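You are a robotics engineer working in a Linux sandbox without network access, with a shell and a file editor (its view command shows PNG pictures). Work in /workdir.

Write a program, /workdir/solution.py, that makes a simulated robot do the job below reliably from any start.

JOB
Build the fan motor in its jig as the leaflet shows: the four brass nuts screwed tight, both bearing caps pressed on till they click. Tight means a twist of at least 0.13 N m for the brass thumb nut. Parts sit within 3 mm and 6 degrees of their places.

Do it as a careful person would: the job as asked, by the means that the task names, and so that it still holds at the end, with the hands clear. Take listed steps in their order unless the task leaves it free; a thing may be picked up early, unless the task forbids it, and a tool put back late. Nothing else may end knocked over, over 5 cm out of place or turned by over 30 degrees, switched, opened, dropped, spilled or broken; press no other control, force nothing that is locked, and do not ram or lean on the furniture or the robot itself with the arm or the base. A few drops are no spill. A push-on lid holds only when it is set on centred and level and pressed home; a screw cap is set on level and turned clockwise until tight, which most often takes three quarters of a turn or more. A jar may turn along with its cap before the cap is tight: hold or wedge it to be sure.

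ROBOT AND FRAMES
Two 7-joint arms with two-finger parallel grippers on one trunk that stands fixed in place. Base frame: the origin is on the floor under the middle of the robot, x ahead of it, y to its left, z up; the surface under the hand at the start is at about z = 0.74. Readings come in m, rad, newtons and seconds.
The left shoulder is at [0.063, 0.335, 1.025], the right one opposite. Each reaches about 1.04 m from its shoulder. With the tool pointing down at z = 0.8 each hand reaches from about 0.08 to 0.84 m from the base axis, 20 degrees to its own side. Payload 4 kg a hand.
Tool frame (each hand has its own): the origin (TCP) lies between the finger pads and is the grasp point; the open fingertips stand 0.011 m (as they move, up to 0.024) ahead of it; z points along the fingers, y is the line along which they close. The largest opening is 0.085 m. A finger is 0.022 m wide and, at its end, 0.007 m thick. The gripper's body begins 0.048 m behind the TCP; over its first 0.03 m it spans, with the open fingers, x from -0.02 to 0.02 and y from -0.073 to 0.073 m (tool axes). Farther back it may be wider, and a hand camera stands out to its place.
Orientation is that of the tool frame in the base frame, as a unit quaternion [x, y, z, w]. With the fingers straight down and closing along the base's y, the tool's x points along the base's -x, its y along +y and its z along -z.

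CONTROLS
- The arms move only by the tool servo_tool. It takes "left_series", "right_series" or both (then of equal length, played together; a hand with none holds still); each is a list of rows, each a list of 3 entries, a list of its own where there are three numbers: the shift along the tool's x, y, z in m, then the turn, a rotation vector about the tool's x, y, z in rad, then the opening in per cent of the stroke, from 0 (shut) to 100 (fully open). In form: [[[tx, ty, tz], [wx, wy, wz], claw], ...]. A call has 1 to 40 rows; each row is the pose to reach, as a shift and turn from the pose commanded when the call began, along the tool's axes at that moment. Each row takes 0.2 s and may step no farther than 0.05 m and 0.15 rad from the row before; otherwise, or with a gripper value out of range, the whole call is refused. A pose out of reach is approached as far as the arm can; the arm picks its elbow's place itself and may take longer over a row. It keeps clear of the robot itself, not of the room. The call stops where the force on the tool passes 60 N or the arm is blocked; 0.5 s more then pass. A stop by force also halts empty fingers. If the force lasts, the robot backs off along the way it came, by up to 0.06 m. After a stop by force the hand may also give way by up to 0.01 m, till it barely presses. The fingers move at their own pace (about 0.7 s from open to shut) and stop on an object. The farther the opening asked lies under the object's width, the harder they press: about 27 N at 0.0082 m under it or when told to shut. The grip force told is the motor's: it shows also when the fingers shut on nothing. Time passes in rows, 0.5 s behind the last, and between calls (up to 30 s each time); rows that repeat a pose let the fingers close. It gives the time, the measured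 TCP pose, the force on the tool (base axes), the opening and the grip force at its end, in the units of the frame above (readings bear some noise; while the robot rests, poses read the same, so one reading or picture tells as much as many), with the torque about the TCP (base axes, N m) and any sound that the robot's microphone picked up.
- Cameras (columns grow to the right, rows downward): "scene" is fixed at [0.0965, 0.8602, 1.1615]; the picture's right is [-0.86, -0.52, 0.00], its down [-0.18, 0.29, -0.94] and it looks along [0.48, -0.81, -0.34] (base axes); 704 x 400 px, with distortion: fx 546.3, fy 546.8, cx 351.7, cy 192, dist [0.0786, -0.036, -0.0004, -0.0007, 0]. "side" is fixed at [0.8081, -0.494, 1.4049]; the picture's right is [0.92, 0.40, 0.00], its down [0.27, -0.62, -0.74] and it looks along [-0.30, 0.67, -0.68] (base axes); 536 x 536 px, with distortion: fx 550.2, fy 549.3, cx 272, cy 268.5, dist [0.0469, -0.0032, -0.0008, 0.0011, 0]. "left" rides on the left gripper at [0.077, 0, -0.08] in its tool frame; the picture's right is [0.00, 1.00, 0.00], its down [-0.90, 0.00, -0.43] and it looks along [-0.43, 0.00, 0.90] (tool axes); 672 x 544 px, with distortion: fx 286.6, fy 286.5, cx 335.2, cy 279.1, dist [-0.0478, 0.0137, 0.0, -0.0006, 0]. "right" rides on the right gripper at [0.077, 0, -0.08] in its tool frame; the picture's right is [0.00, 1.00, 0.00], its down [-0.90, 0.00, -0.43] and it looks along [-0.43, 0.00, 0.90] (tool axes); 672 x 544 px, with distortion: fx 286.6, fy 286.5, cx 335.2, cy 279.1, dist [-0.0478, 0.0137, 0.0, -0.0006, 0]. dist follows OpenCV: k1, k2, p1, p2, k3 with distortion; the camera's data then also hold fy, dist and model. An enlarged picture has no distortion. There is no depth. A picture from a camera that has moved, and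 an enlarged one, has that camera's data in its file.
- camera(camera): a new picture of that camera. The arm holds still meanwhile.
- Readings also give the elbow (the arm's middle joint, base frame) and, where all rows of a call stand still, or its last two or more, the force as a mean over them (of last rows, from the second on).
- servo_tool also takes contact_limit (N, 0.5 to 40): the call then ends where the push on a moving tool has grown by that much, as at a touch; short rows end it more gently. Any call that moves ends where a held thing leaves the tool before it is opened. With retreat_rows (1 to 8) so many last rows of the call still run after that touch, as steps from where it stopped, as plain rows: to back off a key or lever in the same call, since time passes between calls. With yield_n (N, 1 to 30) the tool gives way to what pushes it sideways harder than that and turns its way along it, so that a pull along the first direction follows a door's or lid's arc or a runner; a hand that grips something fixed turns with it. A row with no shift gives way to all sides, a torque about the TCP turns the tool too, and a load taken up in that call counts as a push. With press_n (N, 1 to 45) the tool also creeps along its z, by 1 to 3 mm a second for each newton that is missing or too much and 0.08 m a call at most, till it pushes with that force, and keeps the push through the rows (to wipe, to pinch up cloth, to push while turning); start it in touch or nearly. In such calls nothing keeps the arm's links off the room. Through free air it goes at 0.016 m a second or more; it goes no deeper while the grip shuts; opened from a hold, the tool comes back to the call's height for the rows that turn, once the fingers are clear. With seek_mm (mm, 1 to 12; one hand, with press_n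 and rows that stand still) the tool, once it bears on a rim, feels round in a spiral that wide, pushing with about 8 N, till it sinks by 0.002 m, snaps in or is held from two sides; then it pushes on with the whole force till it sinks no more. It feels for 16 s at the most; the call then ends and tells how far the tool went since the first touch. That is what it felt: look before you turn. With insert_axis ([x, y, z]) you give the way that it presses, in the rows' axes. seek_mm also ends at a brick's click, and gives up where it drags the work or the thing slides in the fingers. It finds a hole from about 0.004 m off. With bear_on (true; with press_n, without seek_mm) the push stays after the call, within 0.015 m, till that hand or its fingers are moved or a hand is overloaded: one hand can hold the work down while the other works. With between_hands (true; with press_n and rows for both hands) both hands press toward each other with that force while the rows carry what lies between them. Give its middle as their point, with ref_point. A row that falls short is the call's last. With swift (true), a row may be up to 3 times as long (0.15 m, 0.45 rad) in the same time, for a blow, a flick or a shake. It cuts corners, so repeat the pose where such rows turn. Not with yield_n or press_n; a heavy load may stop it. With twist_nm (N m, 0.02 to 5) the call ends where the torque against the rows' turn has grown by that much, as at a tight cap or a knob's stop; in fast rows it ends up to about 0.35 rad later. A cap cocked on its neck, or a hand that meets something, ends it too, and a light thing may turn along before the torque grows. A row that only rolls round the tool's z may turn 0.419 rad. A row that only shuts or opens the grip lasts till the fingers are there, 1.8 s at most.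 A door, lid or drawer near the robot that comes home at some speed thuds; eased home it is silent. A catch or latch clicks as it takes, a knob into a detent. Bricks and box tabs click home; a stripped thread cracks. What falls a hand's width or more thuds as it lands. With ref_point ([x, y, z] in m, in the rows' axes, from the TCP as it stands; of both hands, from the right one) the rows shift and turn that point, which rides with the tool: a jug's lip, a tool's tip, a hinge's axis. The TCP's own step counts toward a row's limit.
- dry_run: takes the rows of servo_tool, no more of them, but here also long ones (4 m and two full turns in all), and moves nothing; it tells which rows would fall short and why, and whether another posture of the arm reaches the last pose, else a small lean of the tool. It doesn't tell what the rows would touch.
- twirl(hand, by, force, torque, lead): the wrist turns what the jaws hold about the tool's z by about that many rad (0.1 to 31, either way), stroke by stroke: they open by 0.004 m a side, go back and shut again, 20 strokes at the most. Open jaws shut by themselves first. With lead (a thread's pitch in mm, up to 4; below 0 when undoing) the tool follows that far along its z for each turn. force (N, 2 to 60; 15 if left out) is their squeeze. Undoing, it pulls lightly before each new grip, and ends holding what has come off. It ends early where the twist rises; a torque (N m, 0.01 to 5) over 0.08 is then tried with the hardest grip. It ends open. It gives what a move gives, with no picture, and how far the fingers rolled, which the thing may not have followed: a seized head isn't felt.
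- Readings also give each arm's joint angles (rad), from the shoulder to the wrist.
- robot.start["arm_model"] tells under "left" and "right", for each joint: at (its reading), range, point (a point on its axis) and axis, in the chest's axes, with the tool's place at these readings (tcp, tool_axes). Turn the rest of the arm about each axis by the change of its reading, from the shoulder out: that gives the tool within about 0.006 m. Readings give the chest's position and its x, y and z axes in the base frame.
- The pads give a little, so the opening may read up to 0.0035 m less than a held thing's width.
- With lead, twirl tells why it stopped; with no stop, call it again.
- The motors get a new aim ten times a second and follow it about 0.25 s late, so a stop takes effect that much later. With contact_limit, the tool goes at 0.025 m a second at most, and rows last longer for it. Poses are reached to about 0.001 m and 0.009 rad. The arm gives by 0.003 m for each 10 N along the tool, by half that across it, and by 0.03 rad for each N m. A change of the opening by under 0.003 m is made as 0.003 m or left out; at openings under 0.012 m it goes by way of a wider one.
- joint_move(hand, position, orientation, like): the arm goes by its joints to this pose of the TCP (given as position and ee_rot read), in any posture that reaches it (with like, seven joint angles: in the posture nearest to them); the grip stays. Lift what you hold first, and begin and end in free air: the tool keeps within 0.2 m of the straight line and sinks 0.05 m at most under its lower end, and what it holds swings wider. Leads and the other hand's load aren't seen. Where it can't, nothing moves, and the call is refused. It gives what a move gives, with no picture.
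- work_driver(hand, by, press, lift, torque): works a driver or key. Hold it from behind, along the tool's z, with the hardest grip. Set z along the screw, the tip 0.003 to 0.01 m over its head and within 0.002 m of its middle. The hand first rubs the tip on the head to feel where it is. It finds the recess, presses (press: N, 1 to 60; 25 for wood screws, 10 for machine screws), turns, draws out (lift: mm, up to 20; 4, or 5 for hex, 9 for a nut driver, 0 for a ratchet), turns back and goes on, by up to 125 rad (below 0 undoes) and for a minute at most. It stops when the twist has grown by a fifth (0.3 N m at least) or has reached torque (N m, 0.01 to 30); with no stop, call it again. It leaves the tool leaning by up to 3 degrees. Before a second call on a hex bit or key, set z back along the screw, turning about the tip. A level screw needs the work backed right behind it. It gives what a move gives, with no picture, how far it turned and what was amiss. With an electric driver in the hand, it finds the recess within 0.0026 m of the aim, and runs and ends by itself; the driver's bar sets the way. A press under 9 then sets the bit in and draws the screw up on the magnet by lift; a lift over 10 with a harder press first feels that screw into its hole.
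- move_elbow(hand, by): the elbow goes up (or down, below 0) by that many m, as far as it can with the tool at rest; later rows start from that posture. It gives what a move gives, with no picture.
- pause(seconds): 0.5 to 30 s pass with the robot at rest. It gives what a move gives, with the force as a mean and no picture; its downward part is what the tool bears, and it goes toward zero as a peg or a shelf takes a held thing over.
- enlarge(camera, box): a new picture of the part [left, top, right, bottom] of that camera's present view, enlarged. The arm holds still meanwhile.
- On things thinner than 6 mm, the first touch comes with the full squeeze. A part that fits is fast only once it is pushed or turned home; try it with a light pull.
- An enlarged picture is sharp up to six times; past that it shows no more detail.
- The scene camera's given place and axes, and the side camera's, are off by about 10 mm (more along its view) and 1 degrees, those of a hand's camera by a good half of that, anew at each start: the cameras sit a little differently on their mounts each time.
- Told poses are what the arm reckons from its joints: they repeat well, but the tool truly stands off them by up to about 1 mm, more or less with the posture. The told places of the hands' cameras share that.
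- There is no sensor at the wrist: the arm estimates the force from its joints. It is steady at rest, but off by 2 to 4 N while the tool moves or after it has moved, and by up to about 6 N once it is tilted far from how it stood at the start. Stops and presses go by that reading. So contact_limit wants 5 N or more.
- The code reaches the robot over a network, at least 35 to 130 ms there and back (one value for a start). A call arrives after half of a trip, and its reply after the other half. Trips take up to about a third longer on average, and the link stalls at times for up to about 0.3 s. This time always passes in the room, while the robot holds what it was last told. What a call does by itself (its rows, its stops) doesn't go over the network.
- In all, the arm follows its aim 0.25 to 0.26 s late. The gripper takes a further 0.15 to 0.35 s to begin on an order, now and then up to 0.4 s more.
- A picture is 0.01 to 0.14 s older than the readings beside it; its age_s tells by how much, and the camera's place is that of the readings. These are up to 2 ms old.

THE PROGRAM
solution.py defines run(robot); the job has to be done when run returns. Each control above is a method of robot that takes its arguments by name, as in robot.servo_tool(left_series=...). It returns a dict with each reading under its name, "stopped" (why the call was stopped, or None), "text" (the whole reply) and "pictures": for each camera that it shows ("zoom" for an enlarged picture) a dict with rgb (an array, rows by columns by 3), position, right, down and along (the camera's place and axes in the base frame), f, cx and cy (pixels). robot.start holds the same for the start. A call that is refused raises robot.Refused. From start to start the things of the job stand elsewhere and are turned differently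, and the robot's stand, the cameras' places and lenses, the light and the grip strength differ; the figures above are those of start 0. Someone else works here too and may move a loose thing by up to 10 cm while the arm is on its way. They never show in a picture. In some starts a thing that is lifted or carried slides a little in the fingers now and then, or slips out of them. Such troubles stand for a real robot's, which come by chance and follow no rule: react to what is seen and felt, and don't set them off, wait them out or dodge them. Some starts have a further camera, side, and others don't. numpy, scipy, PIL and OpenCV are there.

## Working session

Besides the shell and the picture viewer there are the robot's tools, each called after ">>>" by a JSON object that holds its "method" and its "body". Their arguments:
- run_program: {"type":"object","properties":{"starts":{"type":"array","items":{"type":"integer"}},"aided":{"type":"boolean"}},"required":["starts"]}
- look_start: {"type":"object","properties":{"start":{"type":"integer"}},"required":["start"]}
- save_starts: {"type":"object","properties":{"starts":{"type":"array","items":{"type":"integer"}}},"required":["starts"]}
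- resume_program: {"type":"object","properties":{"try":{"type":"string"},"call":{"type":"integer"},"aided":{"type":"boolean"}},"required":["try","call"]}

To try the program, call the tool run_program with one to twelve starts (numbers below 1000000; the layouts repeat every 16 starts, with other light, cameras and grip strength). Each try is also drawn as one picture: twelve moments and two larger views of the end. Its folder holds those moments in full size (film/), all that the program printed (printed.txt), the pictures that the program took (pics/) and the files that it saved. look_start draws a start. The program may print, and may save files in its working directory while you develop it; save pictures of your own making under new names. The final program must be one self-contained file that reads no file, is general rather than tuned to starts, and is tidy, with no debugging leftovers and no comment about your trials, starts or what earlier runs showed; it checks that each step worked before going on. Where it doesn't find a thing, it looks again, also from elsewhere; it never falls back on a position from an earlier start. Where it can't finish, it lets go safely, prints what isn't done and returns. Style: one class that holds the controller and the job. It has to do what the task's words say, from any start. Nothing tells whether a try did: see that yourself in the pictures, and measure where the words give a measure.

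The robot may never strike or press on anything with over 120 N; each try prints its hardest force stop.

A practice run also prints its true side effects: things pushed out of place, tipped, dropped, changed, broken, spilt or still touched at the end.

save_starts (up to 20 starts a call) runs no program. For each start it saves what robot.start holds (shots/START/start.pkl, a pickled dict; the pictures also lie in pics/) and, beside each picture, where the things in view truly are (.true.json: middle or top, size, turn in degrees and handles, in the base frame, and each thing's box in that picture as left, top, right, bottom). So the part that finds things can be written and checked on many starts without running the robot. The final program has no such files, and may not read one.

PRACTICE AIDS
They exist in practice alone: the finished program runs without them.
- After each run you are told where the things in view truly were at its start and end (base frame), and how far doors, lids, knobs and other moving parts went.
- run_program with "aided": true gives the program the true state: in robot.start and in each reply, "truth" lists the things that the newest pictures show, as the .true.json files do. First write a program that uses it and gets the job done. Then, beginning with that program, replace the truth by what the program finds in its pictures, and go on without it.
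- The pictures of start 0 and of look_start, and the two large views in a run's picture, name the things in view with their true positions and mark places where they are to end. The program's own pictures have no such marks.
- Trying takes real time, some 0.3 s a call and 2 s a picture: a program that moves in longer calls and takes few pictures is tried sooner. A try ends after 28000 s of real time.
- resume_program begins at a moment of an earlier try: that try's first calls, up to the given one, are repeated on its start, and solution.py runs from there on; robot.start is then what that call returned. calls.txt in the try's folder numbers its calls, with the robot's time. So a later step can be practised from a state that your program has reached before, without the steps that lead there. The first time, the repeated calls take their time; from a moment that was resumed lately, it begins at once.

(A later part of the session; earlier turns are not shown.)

>>> {"method": "run_program", "body": {"starts": [424,425,426,427,428,429,430,431,432,433,434,435]}}

```text
start 424: the program ran to its end; ended at 4907 s after 2130 calls; force stops 0; side effects: mo bush1 on the floor; picture: runs/040_start424/film.png
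truly, at the start (base frame, m): studded end bell middle [0.624, 0.043, 0.78], turned -116.0 degrees; front end bell middle [0.605, -0.181, 0.756], turned 105.0 degrees; sleeve bearing middle [0.378, 0.153, 0.748], turned 99.0 degrees; felt oil ring middle [0.5, 0.233, 0.744], turned 27.0 degrees; sleeve bearing middle [0.424, -0.071, 0.748], turned -98.0 degrees; felt oil ring middle [0.402, -0.147, 0.744], turned -69.0 degrees; wound stator middle [0.509, 0.154, 0.758], turned 11.0 degrees; motor rotor middle [0.61, -0.381, 0.799], turned -40.0 degrees; nylon spacer middle [0.403, 0.28, 0.745], turned 166.0 degrees; thrust ring middle [0.55, 0.251, 0.744], turned 100.0 degrees; oil slinger middle [0.447, 0.029, 0.744], turned -66.0 degrees; blue bearing cap middle [0.309, 0.073, 0.745], turned 128.0 degrees; black bearing cap middle [0.345, -0.116, 0.745], turned 52.0 degrees; brass thumb nut middle [0.632, -0.268, 0.745], turned -121.0 degrees; brass thumb nut middle [0.42, -0.303, 0.745], turned -91.0 degrees; brass thumb nut middle [0.393, -0.018, 0.745], turned 84.0 degrees
truly, at the end (base frame, m): studded end bell middle [0.53, -0.07, 0.796], turned -92.0 degrees; front end bell middle [0.53, -0.07, 0.818], turned -2.0 degrees; sleeve bearing middle [0.53, -0.069, 0.768], turned 59.0 degrees; felt oil ring middle [0.53, -0.069, 0.773], turned -26.0 degrees; sleeve bearing middle [-0.262, -1.366, 0.008], turned 45.0 degrees; felt oil ring middle [0.402, -0.147, 0.744], turned -69.0 degrees; wound stator middle [0.53, -0.07, 0.794], turned -2.0 degrees; motor rotor middle [0.53, -0.069, 0.807], turned -7.0 degrees; nylon spacer middle [0.53, -0.069, 0.809], turned 130.0 degrees; thrust ring middle [0.53, -0.07, 0.817], turned 64.0 degrees; oil slinger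 middle [0.447, 0.029, 0.744], turned -66.0 degrees; blue bearing cap middle [0.53, -0.07, 0.774], turned 130.0 degrees; black bearing cap middle [0.345, -0.116, 0.745], turned 52.0 degrees; brass thumb nut middle [0.558, -0.1, 0.831], turned -165.0 degrees; brass thumb nut middle [0.5, -0.098, 0.831], turned -72.0 degrees; brass thumb nut middle [0.56, -0.042, 0.831], turned 55.0 degrees
Trying again: the bearing slipped out of the fingers.
Trying again: no bearing stands ready.
Trying again: no bearing stands ready.
Trying again: no bearing stands ready.
Trying again: no bearing stands ready.
Trying again: no bearing stands ready.
Stopped: no bearing stands ready. Not fitted: bearing, felt ring, black cap, slinger

start 425: the program ran to its end; ended at 1191 s after 520 calls; force stops 0; side effects: none; picture: runs/040_start425/film.png
truly, at the start (base frame, m): studded end bell middle [0.732, 0.27, 0.78], turned 80.0 degrees; front end bell middle [0.597, 0.102, 0.756], turned -95.0 degrees; sleeve bearing middle [0.623, 0.266, 0.748], turned -29.0 degrees; felt oil ring middle [0.463, -0.018, 0.744], turned -146.0 degrees; sleeve bearing middle [0.497, -0.108, 0.748], turned -151.0 degrees; felt oil ring middle [0.721, 0.052, 0.744], turned 30.0 degrees; wound stator middle [0.482, 0.073, 0.758], turned -117.0 degrees; motor rotor middle [0.511, -0.288, 0.799], turned 44.0 degrees; nylon spacer middle [0.425, 0.173, 0.745], turned 126.0 degrees; thrust ring middle [0.381, -0.052, 0.744], turned 40.0 degrees; oil slinger middle [0.394, 0.263, 0.744], turned -34.0 degrees; blue bearing cap middle [0.492, 0.271, 0.745], turned -106.0 degrees; black bearing cap middle [0.642, -0.104, 0.745], turned 33.0 degrees; brass thumb nut middle [0.426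, -0.072, 0.745], turned -171.0 degrees; brass thumb nut middle [0.711, -0.159, 0.745], turned 145.0 degrees; brass thumb nut middle [0.612, -0.161, 0.745], turned 89.0 degrees
truly, at the end (base frame, m): studded end bell middle [0.58, -0.02, 0.796], turned 88.0 degrees; front end bell middle [0.58, -0.02, 0.818], turned 178.0 degrees; sleeve bearing middle [0.581, -0.02, 0.834], turned -62.0 degrees; felt oil ring middle [0.58, -0.02, 0.773], turned 178.0 degrees; sleeve bearing middle [0.581, -0.02, 0.768], turned -122.0 degrees; felt oil ring middle [0.581, -0.02, 0.839], turned 14.0 degrees; wound stator middle [0.581, -0.02, 0.794], turned -92.0 degrees; motor rotor middle [0.581, -0.02, 0.807], turned 77.0 degrees; nylon spacer middle [0.581, -0.02, 0.809], turned 102.0 degrees; thrust ring middle [0.581, -0.02, 0.817], turned 50.0 degrees; oil slinger middle [0.581, -0.02, 0.849], turned -57.0 degrees; blue bearing cap middle [0.58, -0.02, 0.774], turned -99.0 degrees; black bearing cap middle [0.58, -0.02, 0.84], turned 121.0 degrees; brass thumb nut middle [0.552, 0.01, 0.831], turned 171.0 degrees; brass thumb nut middle [0.55, -0.048, 0.831], turned 146.0 degrees; brass thumb nut middle [0.61, 0.008, 0.831], turned 86.0 degrees
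The fan motor is built.

start 426: the program ran to its end; ended at 1252 s after 584 calls; force stops 0; side effects: none; picture: runs/040_start426/film.png
truly, at the start (base frame, m): studded end bell middle [0.628, 0.123, 0.78], turned 99.0 degrees; front end bell middle [0.607, -0.173, 0.756], turned -63.0 degrees; sleeve bearing middle [0.405, -0.059, 0.748], turned -81.0 degrees; felt oil ring middle [0.364, 0.028, 0.744], turned -40.0 degrees; sleeve bearing middle [0.431, -0.103, 0.748], turned 53.0 degrees; felt oil ring middle [0.339, -0.202, 0.744], turned 118.0 degrees; wound stator middle [0.371, 0.216, 0.758], turned -91.0 degrees; motor rotor middle [0.612, -0.027, 0.799], turned -57.0 degrees; nylon spacer middle [0.521, 0.095, 0.745], turned -168.0 degrees; thrust ring middle [0.418, 0.043, 0.744], turned 117.0 degrees; oil slinger middle [0.503, 0.145, 0.744], turned 171.0 degrees; blue bearing cap middle [0.641, 0.261, 0.745], turned 155.0 degrees; black bearing cap middle [0.402, -0.201, 0.745], turned 111.0 degrees; brass thumb nut middle [0.331, -0.05, 0.745], turned -143.0 degrees; brass thumb nut middle [0.333, -0.114, 0.745], turned 132.0 degrees; brass thumb nut middle [0.353, -0.297, 0.745], turned 180.0 degrees
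truly, at the end (base frame, m): studded end bell middle [0.53, -0.02, 0.796], turned 88.0 degrees; front end bell middle [0.531, -0.02, 0.818], turned -92.0 degrees; sleeve bearing middle [0.53, -0.02, 0.768], turned -114.0 degrees; felt oil ring middle [0.531, -0.02, 0.839], turned -26.0 degrees; sleeve bearing middle [0.53, -0.02, 0.834], turned 45.0 degrees; felt oil ring middle [0.53, -0.02, 0.773], turned 98.0 degrees; wound stator middle [0.53, -0.019, 0.794], turned -92.0 degrees; motor rotor middle [0.531, -0.02, 0.807], turned -58.0 degrees; nylon spacer middle [0.531, -0.02, 0.809], turned 168.0 degrees; thrust ring middle [0.53, -0.02, 0.817], turned 104.0 degrees; oil slinger middle [0.53, -0.02, 0.849], turned 160.0 degrees; blue bearing cap middle [0.53, -0.02, 0.774], turned 163.0 degrees; black bearing cap middle [0.531, -0.02, 0.84], turned 107.0 degrees; brass thumb nut middle [0.56, 0.008, 0.831], turned -173.0 degrees; brass thumb nut middle [0.5, -0.048, 0.831], turned 117.0 degrees; brass thumb nut middle [0.502, 0.01, 0.831], turned -173.0 degrees
Trying again: the studded bell slipped out of the fingers.
Trying again: the nut slipped out of the fingers.
The fan motor is built.

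start 427: the program ran to its end; ended at 1212 s after 544 calls; force stops 0; side effects: none; picture: runs/040_start427/film.png
truly, at the start (base frame, m): studded end bell middle [0.559, 0.228, 0.78], turned -166.0 degrees; front end bell middle [0.641, -0.25, 0.756], turned -176.0 degrees; sleeve bearing middle [0.385, -0.002, 0.748], turned 96.0 degrees; felt oil ring middle [0.664, -0.058, 0.744], turned 26.0 degrees; sleeve bearing middle [0.446, 0.274, 0.748], turned 74.0 degrees; felt oil ring middle [0.664, 0.163, 0.744], turned 180.0 degrees; wound stator middle [0.616, 0.336, 0.758], turned 167.0 degrees; motor rotor middle [0.405, -0.172, 0.799], turned 75.0 degrees; nylon spacer middle [0.459, 0.082, 0.745], turned 139.0 degrees; thrust ring middle [0.436, 0.221, 0.744], turned 116.0 degrees; oil slinger middle [0.481, 0.195, 0.744], turned 18.0 degrees; blue bearing cap middle [0.515, 0.372, 0.745], turned 105.0 degrees; black bearing cap middle [0.441, 0.138, 0.745], turned -88.0 degrees; brass thumb nut middle [0.559, -0.154, 0.745], turned -5.0 degrees; brass thumb nut middle [0.731, 0.079, 0.745], turned -8.0 degrees; brass thumb nut middle [0.512, -0.193, 0.745], turned -37.0 degrees
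truly, at the end (base frame, m): studded end bell middle [0.58, 0.08, 0.796], turned 179.0 degrees; front end bell middle [0.581, 0.081, 0.818], turned -91.0 degrees; sleeve bearing middle [0.581, 0.08, 0.768], turned 119.0 degrees; felt oil ring middle [0.581, 0.08, 0.839], turned 44.0 degrees; sleeve bearing middle [0.581, 0.08, 0.834], turned 59.0 degrees; felt oil ring middle [0.58, 0.08, 0.773], turned -168.0 degrees; wound stator middle [0.581, 0.08, 0.794], turned 179.0 degrees; motor rotor middle [0.581, 0.08, 0.807], turned 108.0 degrees; nylon spacer middle [0.581, 0.08, 0.809], turned 159.0 degrees; thrust ring middle [0.581, 0.08, 0.817], turned 92.0 degrees; oil slinger middle [0.581, 0.08, 0.849], turned -6.0 degrees; blue bearing cap middle [0.58, 0.08, 0.774], turned 108.0 degrees; black bearing cap middle [0.581, 0.081, 0.84], turned -91.0 degrees; brass thumb nut middle [0.551, 0.052, 0.831], turned -39.0 degrees; brass thumb nut middle [0.552, 0.11, 0.831], turned -43.0 degrees; brass thumb nut middle [0.61, 0.109, 0.831], turned -54.0 degrees
Trying again: the blue cap is no longer where it was seen.
The fan motor is built.

start 428: the program ran to its end; ended at 1280 s after 608 calls; force stops 0; side effects: none; picture: runs/040_start428/film.png
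truly, at the start (base frame, m): studded end bell middle [0.548, 0.051, 0.78], turned -82.0 degrees; front end bell middle [0.564, -0.343, 0.756], turned 109.0 degrees; sleeve bearing middle [0.611, -0.209, 0.748], turned -164.0 degrees; felt oil ring middle [0.72, 0.1, 0.744], turned 169.0 degrees; sleeve bearing middle [0.689, -0.139, 0.748], turned -28.0 degrees; felt oil ring middle [0.421, 0.109, 0.744], turned 21.0 degrees; wound stator middle [0.552, 0.223, 0.758], turned -156.0 degrees; motor rotor middle [0.434, -0.059, 0.799], turned 2.0 degrees; nylon spacer middle [0.396, 0.016, 0.745], turned 50.0 degrees; thrust ring middle [0.49, 0.14, 0.744], turned 152.0 degrees; oil slinger middle [0.622, 0.044, 0.744], turned -41.0 degrees; blue bearing cap middle [0.49, -0.102, 0.745], turned -173.0 degrees; black bearing cap middle [0.433, -0.229, 0.745], turned 76.0 degrees; brass thumb nut middle [0.481, -0.155, 0.745], turned -94.0 degrees; brass thumb nut middle [0.383, -0.245, 0.745], turned 77.0 degrees; brass thumb nut middle [0.716, -0.204, 0.745], turned 103.0 degrees
truly, at the end (base frame, m): studded end bell middle [0.58, -0.07, 0.796], turned -1.0 degrees; front end bell middle [0.581, -0.07, 0.818], turned 89.0 degrees; sleeve bearing middle [0.58, -0.071, 0.768], turned 179.0 degrees; felt oil ring middle [0.581, -0.071, 0.839], turned 160.0 degrees; sleeve bearing middle [0.58, -0.071, 0.834], turned -30.0 degrees; felt oil ring middle [0.58, -0.07, 0.773], turned -23.0 degrees; wound stator middle [0.58, -0.071, 0.794], turned 179.0 degrees; motor rotor middle [0.58, -0.071, 0.807], turned 13.0 degrees; nylon spacer middle [0.58, -0.071, 0.809], turned 68.0 degrees; thrust ring middle [0.58, -0.071, 0.817], turned 125.0 degrees; oil slinger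 middle [0.581, -0.071, 0.849], turned -53.0 degrees; blue bearing cap middle [0.58, -0.07, 0.774], turned -164.0 degrees; black bearing cap middle [0.581, -0.07, 0.84], turned 100.0 degrees; brass thumb nut middle [0.551, -0.099, 0.831], turned -121.0 degrees; brass thumb nut middle [0.552, -0.041, 0.831], turned 66.0 degrees; brass thumb nut middle [0.61, -0.042, 0.831], turned 92.0 degrees
Trying again: the thrust ring slipped out of the fingers.
Trying again: the front bell slid in the fingers as it was lifted.
The fan motor is built.

start 429: the program ran to its end; ended at 1215 s after 545 calls; force stops 0; side effects: none; picture: runs/040_start429/film.png
truly, at the start (base frame, m): studded end bell middle [0.624, 0.049, 0.78], turned 158.0 degrees; front end bell middle [0.718, -0.335, 0.756], turned 81.0 degrees; sleeve bearing middle [0.655, -0.176, 0.748], turned -150.0 degrees; felt oil ring middle [0.485, -0.082, 0.744], turned 23.0 degrees; sleeve bearing middle [0.382, -0.362, 0.748], turned 161.0 degrees; felt oil ring middle [0.496, -0.414, 0.744], turned -71.0 degrees; wound stator middle [0.484, 0.084, 0.758], turned 66.0 degrees; motor rotor middle [0.491, -0.154, 0.799], turned 75.0 degrees; nylon spacer middle [0.577, 0.148, 0.745], turned -166.0 degrees; thrust ring middle [0.702, -0.175, 0.744], turned -52.0 degrees; oil slinger middle [0.643, 0.143, 0.744], turned -75.0 degrees; blue bearing cap middle [0.389, 0.068, 0.745], turned -149.0 degrees; black bearing cap middle [0.41, -0.316, 0.745], turned -116.0 degrees; brass thumb nut middle [0.424, -0.129, 0.745], turned 73.0 degrees; brass thumb nut middle [0.655, -0.434, 0.745], turned -5.0 degrees; brass thumb nut middle [0.38, -0.166, 0.745], turned -7.0 degrees
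truly, at the end (base frame, m): studded end bell middle [0.58, -0.12, 0.796], turned 88.0 degrees; front end bell middle [0.58, -0.119, 0.818], turned 88.0 degrees; sleeve bearing middle [0.58, -0.119, 0.834], turned -121.0 degrees; felt oil ring middle [0.58, -0.12, 0.839], turned 36.0 degrees; sleeve bearing middle [0.58, -0.12, 0.768], turned 178.0 degrees; felt oil ring middle [0.58, -0.12, 0.773], turned -62.0 degrees; wound stator middle [0.58, -0.119, 0.794], turned -2.0 degrees; motor rotor middle [0.58, -0.12, 0.807], turned 73.0 degrees; nylon spacer middle [0.58, -0.119, 0.809], turned 158.0 degrees; thrust ring middle [0.58, -0.119, 0.817], turned -66.0 degrees; oil slinger middle [0.58, -0.12, 0.849], turned -86.0 degrees; blue bearing cap middle [0.58, -0.12, 0.774], turned 164.0 degrees; black bearing cap middle [0.58, -0.119, 0.84], turned -82.0 degrees; brass thumb nut middle [0.55, -0.148, 0.831], turned 42.0 degrees; brass thumb nut middle [0.608, -0.15, 0.831], turned -112.0 degrees; brass thumb nut middle [0.61, -0.092, 0.831], turned -30.0 degrees
Trying again: the black cap slipped out of the fingers.
The fan motor is built.

start 430: the program ran to its end; ended at 1281 s after 541 calls; force stops 0; side effects: none; picture: runs/040_start430/film.png
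truly, at the start (base frame, m): studded end bell middle [0.751, 0.11, 0.78], turned -56.0 degrees; front end bell middle [0.736, -0.2, 0.756], turned 168.0 degrees; sleeve bearing middle [0.656, 0.298, 0.748], turned -126.0 degrees; felt oil ring middle [0.577, -0.041, 0.744], turned -4.0 degrees; sleeve bearing middle [0.662, -0.294, 0.748], turned 52.0 degrees; felt oil ring middle [0.732, -0.298, 0.744], turned 0.0 degrees; wound stator middle [0.61, 0.131, 0.758], turned 116.0 degrees; motor rotor middle [0.79, -0.292, 0.799], turned 164.0 degrees; nylon spacer middle [0.582, 0.014, 0.745], turned -140.0 degrees; thrust ring middle [0.77, 0.284, 0.744], turned 132.0 degrees; oil slinger middle [0.665, 0.228, 0.744], turned -61.0 degrees; blue bearing cap middle [0.525, 0.135, 0.745], turned 83.0 degrees; black bearing cap middle [0.542, -0.241, 0.745], turned 163.0 degrees; brass thumb nut middle [0.604, -0.111, 0.745], turned 80.0 degrees; brass thumb nut middle [0.623, -0.254, 0.745], turned -93.0 degrees; brass thumb nut middle [0.802, -0.067, 0.745], turned 140.0 degrees
truly, at the end (base frame, m): studded end bell middle [0.68, -0.02, 0.796], turned -2.0 degrees; front end bell middle [0.68, -0.019, 0.818], turned 178.0 degrees; sleeve bearing middle [0.68, -0.019, 0.834], turned -177.0 degrees; felt oil ring middle [0.68, -0.019, 0.773], turned -41.0 degrees; sleeve bearing middle [0.68, -0.019, 0.768], turned 60.0 degrees; felt oil ring middle [0.68, -0.019, 0.839], turned 33.0 degrees; wound stator middle [0.68, -0.019, 0.794], turned 88.0 degrees; motor rotor middle [0.68, -0.019, 0.807], turned -175.0 degrees; nylon spacer middle [0.68, -0.019, 0.809], turned -165.0 degrees; thrust ring middle [0.68, -0.019, 0.817], turned 97.0 degrees; oil slinger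 middle [0.68, -0.019, 0.849], turned -87.0 degrees; blue bearing cap middle [0.68, -0.02, 0.774], turned 41.0 degrees; black bearing cap middle [0.68, -0.019, 0.84], turned -177.0 degrees; brass thumb nut middle [0.65, -0.048, 0.831], turned 20.0 degrees; brass thumb nut middle [0.71, 0.008, 0.831], turned -123.0 degrees; brass thumb nut middle [0.652, 0.01, 0.831], turned 61.0 degrees
Trying again: the bearing is no longer where it was seen.
The fan motor is built.

start 431: the program ran to its end; ended at 1167 s after 520 calls; force stops 0; side effects: none; picture: runs/040_start431/film.png
truly, at the start (base frame, m): studded end bell middle [0.625, 0.102, 0.78], turned 179.0 degrees; front end bell middle [0.616, -0.179, 0.756], turned 18.0 degrees; sleeve bearing middle [0.308, -0.168, 0.748], turned 31.0 degrees; felt oil ring middle [0.372, 0.056, 0.744], turned -70.0 degrees; sleeve bearing middle [0.557, 0.021, 0.748], turned -53.0 degrees; felt oil ring middle [0.468, -0.151, 0.744], turned 117.0 degrees; wound stator middle [0.499, 0.113, 0.758], turned -17.0 degrees; motor rotor middle [0.366, -0.076, 0.799], turned 176.0 degrees; nylon spacer middle [0.479, 0.186, 0.745], turned 30.0 degrees; thrust ring middle [0.425, 0.194, 0.744], turned -54.0 degrees; oil slinger middle [0.49, 0.257, 0.744], turned -46.0 degrees; blue bearing cap middle [0.407, 0.112, 0.745], turned 12.0 degrees; black bearing cap middle [0.364, -0.171, 0.745], turned -125.0 degrees; brass thumb nut middle [0.42, -0.205, 0.745], turned 40.0 degrees; brass thumb nut middle [0.386, -0.256, 0.745], turned -50.0 degrees; brass thumb nut middle [0.458, -0.091, 0.745], turned -76.0 degrees
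truly, at the end (base frame, m): studded end bell middle [0.53, -0.07, 0.796], turned 178.0 degrees; front end bell middle [0.53, -0.069, 0.818], turned 88.0 degrees; sleeve bearing middle [0.53, -0.069, 0.768], turned -2.0 degrees; felt oil ring middle [0.53, -0.07, 0.773], turned -117.0 degrees; sleeve bearing middle [0.53, -0.069, 0.834], turned -122.0 degrees; felt oil ring middle [0.53, -0.069, 0.839], turned -171.0 degrees; wound stator middle [0.53, -0.069, 0.794], turned -92.0 degrees; motor rotor middle [0.531, -0.069, 0.807], turned -175.0 degrees; nylon spacer middle [0.53, -0.069, 0.809], turned 5.0 degrees; thrust ring middle [0.53, -0.069, 0.817], turned -78.0 degrees; oil slinger middle [0.53, -0.069, 0.849], turned -70.0 degrees; blue bearing cap middle [0.53, -0.07, 0.774], turned -46.0 degrees; black bearing cap middle [0.53, -0.069, 0.84], turned -108.0 degrees; brass thumb nut middle [0.56, -0.042, 0.831], turned 27.0 degrees; brass thumb nut middle [0.502, -0.04, 0.831], turned -53.0 degrees; brass thumb nut middle [0.558, -0.1, 0.831], turned 47.0 degrees
The fan motor is built.

start 432: the program ran to its end; ended at 1151 s after 513 calls; force stops 0; side effects: none; picture: runs/040_start432/film.png
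truly, at the start (base frame, m): studded end bell middle [0.604, 0.317, 0.78], turned 72.0 degrees; front end bell middle [0.664, -0.09, 0.756], turned 160.0 degrees; sleeve bearing middle [0.47, 0.419, 0.748], turned 164.0 degrees; felt oil ring middle [0.441, 0.346, 0.744], turned -23.0 degrees; sleeve bearing middle [0.408, 0.113, 0.748], turned 24.0 degrees; felt oil ring middle [0.451, 0.043, 0.744], turned 92.0 degrees; wound stator middle [0.573, 0.195, 0.758], turned -82.0 degrees; motor rotor middle [0.506, -0.168, 0.799], turned -69.0 degrees; nylon spacer middle [0.653, 0.015, 0.745], turned -45.0 degrees; thrust ring middle [0.502, 0.132, 0.744], turned 68.0 degrees; oil slinger middle [0.452, 0.224, 0.744], turned 56.0 degrees; blue bearing cap middle [0.655, 0.152, 0.745], turned 18.0 degrees; black bearing cap middle [0.38, 0.214, 0.745], turned -22.0 degrees; brass thumb nut middle [0.495, 0.083, 0.745], turned 37.0 degrees; brass thumb nut middle [0.637, -0.198, 0.745], turned -43.0 degrees; brass thumb nut middle [0.384, -0.125, 0.745], turned 160.0 degrees
truly, at the end (base frame, m): studded end bell middle [0.58, 0.08, 0.796], turned 88.0 degrees; front end bell middle [0.581, 0.08, 0.818], turned 178.0 degrees; sleeve bearing middle [0.58, 0.08, 0.768], turned 128.0 degrees; felt oil ring middle [0.58, 0.08, 0.839], turned -43.0 degrees; sleeve bearing middle [0.58, 0.08, 0.834], turned 28.0 degrees; felt oil ring middle [0.58, 0.08, 0.773], turned 125.0 degrees; wound stator middle [0.581, 0.08, 0.794], turned -2.0 degrees; motor rotor middle [0.58, 0.08, 0.807], turned -48.0 degrees; nylon spacer middle [0.58, 0.08, 0.809], turned -35.0 degrees; thrust ring middle [0.58, 0.08, 0.817], turned 44.0 degrees; oil slinger middle [0.58, 0.08,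 0.849], turned 31.0 degrees; blue bearing cap middle [0.58, 0.08, 0.774], turned -7.0 degrees; black bearing cap middle [0.581, 0.08, 0.84], turned -24.0 degrees; brass thumb nut middle [0.608, 0.05, 0.831], turned -172.0 degrees; brass thumb nut middle [0.61, 0.108, 0.831], turned -44.0 degrees; brass thumb nut middle [0.55, 0.052, 0.831], turned 146.0 degrees
The fan motor is built.

start 433: the program ran to its end; ended at 1461 s after 665 calls; force stops 0; side effects: none; picture: runs/040_start433/film.png
truly, at the start (base frame, m): studded end bell middle [0.689, 0.164, 0.78], turned 63.0 degrees; front end bell middle [0.704, -0.175, 0.756], turned -9.0 degrees; sleeve bearing middle [0.709, 0.077, 0.748], turned 92.0 degrees; felt oil ring middle [0.522, 0.239, 0.744], turned 47.0 degrees; sleeve bearing middle [0.495, -0.124, 0.748], turned 60.0 degrees; felt oil ring middle [0.468, -0.194, 0.744], turned -84.0 degrees; wound stator middle [0.471, 0.113, 0.758], turned 142.0 degrees; motor rotor middle [0.438, -0.012, 0.799], turned -117.0 degrees; nylon spacer middle [0.509, 0.018, 0.745], turned 87.0 degrees; thrust ring middle [0.667, 0.329, 0.744], turned -34.0 degrees; oil slinger middle [0.538, 0.283, 0.744], turned 173.0 degrees; blue bearing cap middle [0.602, 0.265, 0.745], turned -108.0 degrees; black bearing cap middle [0.757, 0.068, 0.745], turned 70.0 degrees; brass thumb nut middle [0.545, -0.097, 0.745], turned -140.0 degrees; brass thumb nut middle [0.734, -0.083, 0.745], turned 0.0 degrees; brass thumb nut middle [0.522, -0.321, 0.745], turned 171.0 degrees
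truly, at the end (base frame, m): studded end bell middle [0.63, -0.02, 0.796], turned 88.0 degrees; front end bell middle [0.63, -0.019, 0.818], turned -2.0 degrees; sleeve bearing middle [0.63, -0.02, 0.834], turned 108.0 degrees; felt oil ring middle [0.63, -0.02, 0.839], turned 23.0 degrees; sleeve bearing middle [0.63, -0.02, 0.768], turned 43.0 degrees; felt oil ring middle [0.63, -0.02, 0.773], turned -107.0 degrees; wound stator middle [0.63, -0.02, 0.794], turned 88.0 degrees; motor rotor middle [0.63, -0.02, 0.807], turned -108.0 degrees; nylon spacer middle [0.631, -0.02, 0.809], turned 52.0 degrees; thrust ring middle [0.63, -0.02, 0.817], turned -81.0 degrees; oil slinger middle [0.63, -0.02, 0.849], turned 135.0 degrees; blue bearing cap middle [0.63, -0.02, 0.774], turned -107.0 degrees; black bearing cap middle [0.63, -0.019, 0.84], turned 57.0 degrees; brass thumb nut middle [0.602, 0.01, 0.831], turned 175.0 degrees; brass thumb nut middle [0.658, -0.05, 0.831], turned -51.0 degrees; brass thumb nut middle [0.6, -0.048, 0.831], turned 180.0 degrees
Trying again: the blue cap is no longer where it was seen.
Trying again: the stator slipped out of the fingers.
Trying again: the bearing slipped out of the fingers.
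The fan motor is built.

start 434: the program ran to its end; ended at 1212 s after 541 calls; force stops 0; side effects: none; picture: runs/040_start434/film.png
truly, at the start (base frame, m): studded end bell middle [0.723, 0.16, 0.78], turned 132.0 degrees; front end bell middle [0.71, -0.133, 0.756], turned 172.0 degrees; sleeve bearing middle [0.466, -0.097, 0.748], turned 96.0 degrees; felt oil ring middle [0.562, 0.105, 0.744], turned -94.0 degrees; sleeve bearing middle [0.488, 0.181, 0.748], turned -83.0 degrees; felt oil ring middle [0.617, -0.296, 0.744], turned 60.0 degrees; wound stator middle [0.455, 0.247, 0.758], turned -3.0 degrees; motor rotor middle [0.483, 0.125, 0.799], turned 16.0 degrees; nylon spacer middle [0.546, -0.034, 0.745], turned -73.0 degrees; thrust ring middle [0.623, 0.078, 0.744], turned 176.0 degrees; oil slinger middle [0.541, 0.198, 0.744], turned -2.0 degrees; blue bearing cap middle [0.586, 0.191, 0.745], turned -104.0 degrees; black bearing cap middle [0.519, 0.015, 0.745], turned 87.0 degrees; brass thumb nut middle [0.487, -0.177, 0.745], turned 109.0 degrees; brass thumb nut middle [0.592, -0.109, 0.745], turned 170.0 degrees; brass thumb nut middle [0.763, -0.014, 0.745], turned -8.0 degrees
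truly, at the end (base frame, m): studded end bell middle [0.63, -0.02, 0.796], turned 179.0 degrees; front end bell middle [0.631, -0.02, 0.818], turned 179.0 degrees; sleeve bearing middle [0.63, -0.02, 0.768], turned 60.0 degrees; felt oil ring middle [0.631, -0.02, 0.839], turned -110.0 degrees; sleeve bearing middle [0.631, -0.02, 0.834], turned -110.0 degrees; felt oil ring middle [0.63, -0.02, 0.773], turned 59.0 degrees; wound stator middle [0.63, -0.02, 0.794], turned -1.0 degrees; motor rotor middle [0.63, -0.02, 0.807], turned 3.0 degrees; nylon spacer middle [0.631, -0.02, 0.809], turned 60.0 degrees; thrust ring middle [0.631, -0.02, 0.817], turned 151.0 degrees; oil slinger middle [0.63, -0.02, 0.849], turned -15.0 degrees; blue bearing cap middle [0.63, -0.02, 0.774], turned -94.0 degrees; black bearing cap middle [0.631, -0.02, 0.84], turned 85.0 degrees; brass thumb nut middle [0.601, -0.048, 0.831], turned 83.0 degrees; brass thumb nut middle [0.602, 0.01, 0.831], turned -162.0 degrees; brass thumb nut middle [0.659, -0.05, 0.831], turned -65.0 degrees
The fan motor is built.

start 435: the program ran to its end; ended at 1250 s after 552 calls; force stops 0; side effects: none; picture: runs/040_start435/film.png
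truly, at the start (base frame, m): studded end bell middle [0.734, 0.184, 0.78], turned 13.0 degrees; front end bell middle [0.715, -0.231, 0.756], turned 21.0 degrees; sleeve bearing middle [0.696, 0.281, 0.748], turned -141.0 degrees; felt oil ring middle [0.781, -0.002, 0.744], turned -108.0 degrees; sleeve bearing middle [0.632, 0.305, 0.748], turned 40.0 degrees; felt oil ring middle [0.488, -0.213, 0.744], turned -29.0 degrees; wound stator middle [0.605, 0.192, 0.758], turned 125.0 degrees; motor rotor middle [0.617, -0.267, 0.799], turned 161.0 degrees; nylon spacer middle [0.662, -0.055, 0.745], turned -107.0 degrees; thrust ring middle [0.457, 0.037, 0.744], turned 83.0 degrees; oil slinger middle [0.739, 0.388, 0.744], turned 154.0 degrees; blue bearing cap middle [0.591, 0.087, 0.745], turned 102.0 degrees; black bearing cap middle [0.568, -0.072, 0.745], turned 110.0 degrees; brass thumb nut middle [0.857, -0.222, 0.745], turned 31.0 degrees; brass thumb nut middle [0.556, -0.128, 0.745], turned -54.0 degrees; brass thumb nut middle [0.776, -0.06, 0.745], turned -87.0 degrees
truly, at the end (base frame, m): studded end bell middle [0.68, 0.03, 0.796], turned -1.0 degrees; front end bell middle [0.68, 0.03, 0.818], turned -1.0 degrees; sleeve bearing middle [0.681, 0.03, 0.768], turned -162.0 degrees; felt oil ring middle [0.681, 0.03, 0.839], turned -100.0 degrees; sleeve bearing middle [0.681, 0.03, 0.834], turned -1.0 degrees; felt oil ring middle [0.681, 0.03, 0.773], turned 13.0 degrees; wound stator middle [0.68, 0.03, 0.794], turned 178.0 degrees; motor rotor middle [0.681, 0.03, 0.807], turned -178.0 degrees; nylon spacer middle [0.681, 0.03, 0.809], turned -25.0 degrees; thrust ring middle [0.681, 0.03, 0.817], turned 59.0 degrees; oil slinger middle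 [0.681, 0.03, 0.849], turned 143.0 degrees; blue bearing cap middle [0.68, 0.03, 0.774], turned 123.0 degrees; black bearing cap middle [0.68, 0.03, 0.84], turned 120.0 degrees; brass thumb nut middle [0.709, 0.001, 0.831], turned -29.0 degrees; brass thumb nut middle [0.71, 0.059, 0.831], turned -21.0 degrees; brass thumb nut middle [0.652, 0.06, 0.831], turned -166.0 degrees
Trying again: the bearing is no longer where it was seen.
The fan motor is built.
```

View /workdir/runs/040_start424/film.png

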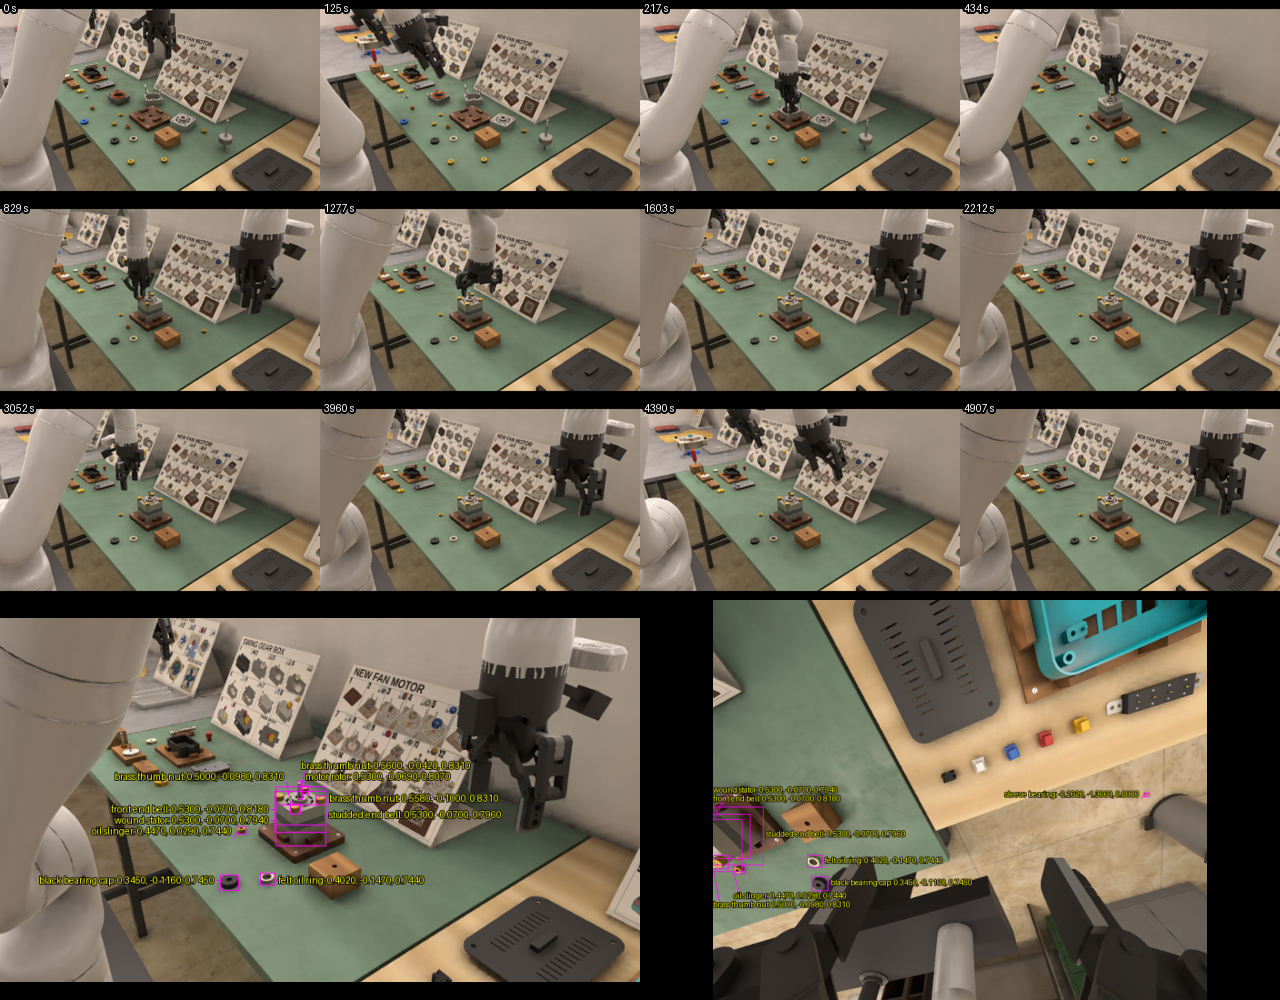

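```bash
cd /workdir && cmp solution.py dev/final_040.py && ls runs/040_start424 && ls runs/040_start424/film && ls runs/040_start424/pics | wc -l && grep -n -i "left the\|leaves\|slip\|thud" runs/040_start424/calls.txt | cut -c1-300 | head; head -5 runs/040_start424/calls.txt | cut -c1-300; ls runs/040_start425/pics | tail -8
```

```text
calls.txt
film
film.png
pics
printed.txt
solution.py
00_0s.png
01_125s.png
02_217s.png
03_434s.png
04_829s.png
05_1277s.png
06_1603s.png
07_2212s.png
08_3052s.png
09_3960s.png
10_4390s.png
11_4907s.png
1940
1 5.6 s servo_tool
2 5.6 s enlarge
3 8.2 s enlarge
4 14.8 s servo_tool
5 17.3 s servo_tool
552_zoom.json
552_zoom.png
557_zoom.json
557_zoom.png
560_zoom.json
560_zoom.png
570_zoom.json
570_zoom.png
```

```bash
cd /workdir && python3 - <<'E'
from PIL import Image, ImageDraw
import glob, os
tiles=[]
for s in range(425,436):
    d=f'runs/040_start{s}'
    ps=sorted(glob.glob(d+'/pics/*_zoom.png'), key=lambda p:int(os.path.basename(p).split('_')[0]))
    im=Image.open(ps[-1]).convert('RGB'); im.thumbnail((380,380))
    ImageDraw.Draw(im).text((4,4),str(s),fill='yellow'); tiles.append(im)
    calls=open(d+'/calls.txt').read().split('\n')
    print(s, os.path.basename(ps[-1]), 'twirls', sum('twirl' in c for c in calls), Image.open(sorted(glob.glob(d+'/film/*'))[-1]).size)
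M=Image.new('RGB',(4*380,3*380))
for i,t in enumerate(tiles): M.paste(t,(i%4*380,i//4*380))
M.save('dev/ends_040.png')
E
grep -n "def tighten" -A32 solution.py | head -80; grep -n "click" solution.py
```

```text
425 570_zoom.png twirls 10 (640, 400)
426 633_zoom.png twirls 10 (640, 400)
427 593_zoom.png twirls 8 (640, 400)
428 660_zoom.png twirls 8 (640, 400)
429 596_zoom.png twirls 11 (640, 400)
430 590_zoom.png twirls 12 (640, 400)
431 569_zoom.png twirls 8 (640, 400)
432 562_zoom.png twirls 8 (640, 400)
433 718_zoom.png twirls 13 (640, 400)
434 587_zoom.png twirls 9 (640, 400)
435 601_zoom.png twirls 8 (640, 400)
1618:        """Presses the held cap on till it clicks, with the fingertips where it slides in them."""
1631:            raise RuntimeError("the cap did not click")
```

View /workdir/dev/ends_040.png

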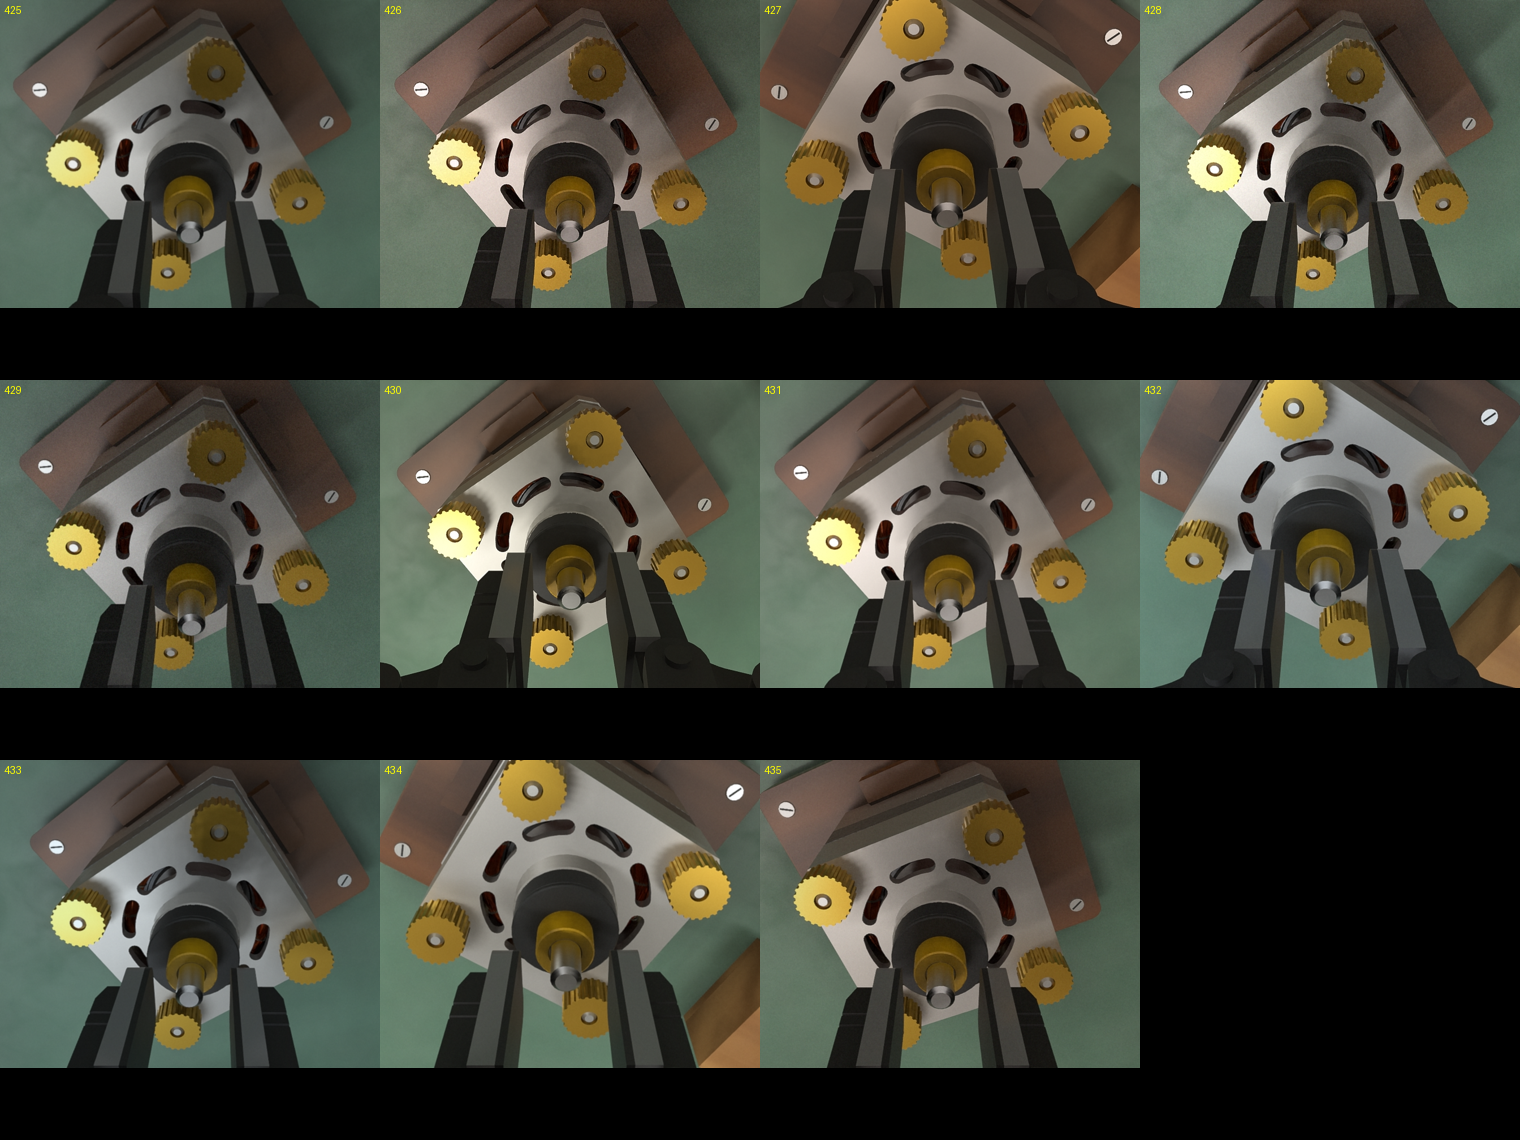

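```bash
cd /workdir && cmp solution.py runs/040_start435/solution.py && echo "same as tried"; grep -nE "^(import|from|class|def) " solution.py; echo ---; grep -nE "\bopen\(|imwrite|imread|pickle|truth|np\.(load|save)|print\(" solution.py; echo ---; grep -niE "#.*(trial|debug|start [0-9]|earlier run|todo)" solution.py; grep -n "twirl" -B3 -A8 solution.py | sed -n 1,70p
```

```text
same as tried
8:from contextlib import suppress
9:from itertools import product
10:from types import SimpleNamespace as Record
12:import cv2
13:import numpy as np
14:from numpy.linalg import inv, norm
15:from scipy import ndimage
16:from scipy.optimize import least_squares
17:from scipy.spatial import cKDTree
18:from scipy.spatial.transform import Rotation
26:def ring(bore, radius, top, bevel=0.4, floors=(0.3, 0.3)):
140:def frame(position=(0, 0, 0), turn=(0, 0, 0)):
147:def upright(position, yaw=0.0):
151:def tool_frame(position, heading, lean=0.0):
156:def shifted(pose, shift):
160:def at_height(pose, z):
164:def apply(pose, points):
168:def yaw_of(pose):
172:def tilt_of(pose):
176:def askew(pose):
180:def on_side(pose):
184:def wrap(angle, period=2 * np.pi):
188:def unit(vectors):
192:def sample(image, pixels):
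199:def lattice(ticks, centre=(0, 0), z=0.0):
204:def arc(radius, z, centre=(0, 0), start=0.0, span=2 * np.pi):
212:def line(start, end, step=2.5):
219:def moved(pose, edges):
223:def repeated(edges, times):
228:class FanMotorBuilder:
1837:def run(robot):
---
1815:                print(f"Trying again: {trouble}.")
1828:            print("The fan motor is built.")
1830:            print(f"Stopped: {trouble}. Not fitted:",
---
1660-            self.set_grip(hand, 25)
1661-        roll(angle, 0.0)
1662-        for count, torque in enumerate(TORQUES):
1663:            self.command("twirl", hand=hand, by=1.5 * max(count - 1, 1), lead=PITCH, torque=torque)
1664-            tight = "torque asked for" in (self.reading["stopped"] or "")
1665-            arm.aim, arm.opening = self.tool(hand), self.width(hand)
1666-            self.move(hand, *self.sweep(hand, pose))
1667-            if tight and count:
1668-                break
1669-        self.move(hand, self.within_reach(hand, shifted(pose, 16 * UP)), step=6, hold=1)
1670-        if not tight:
1671-            raise RuntimeError("the nut did not come tight")
```

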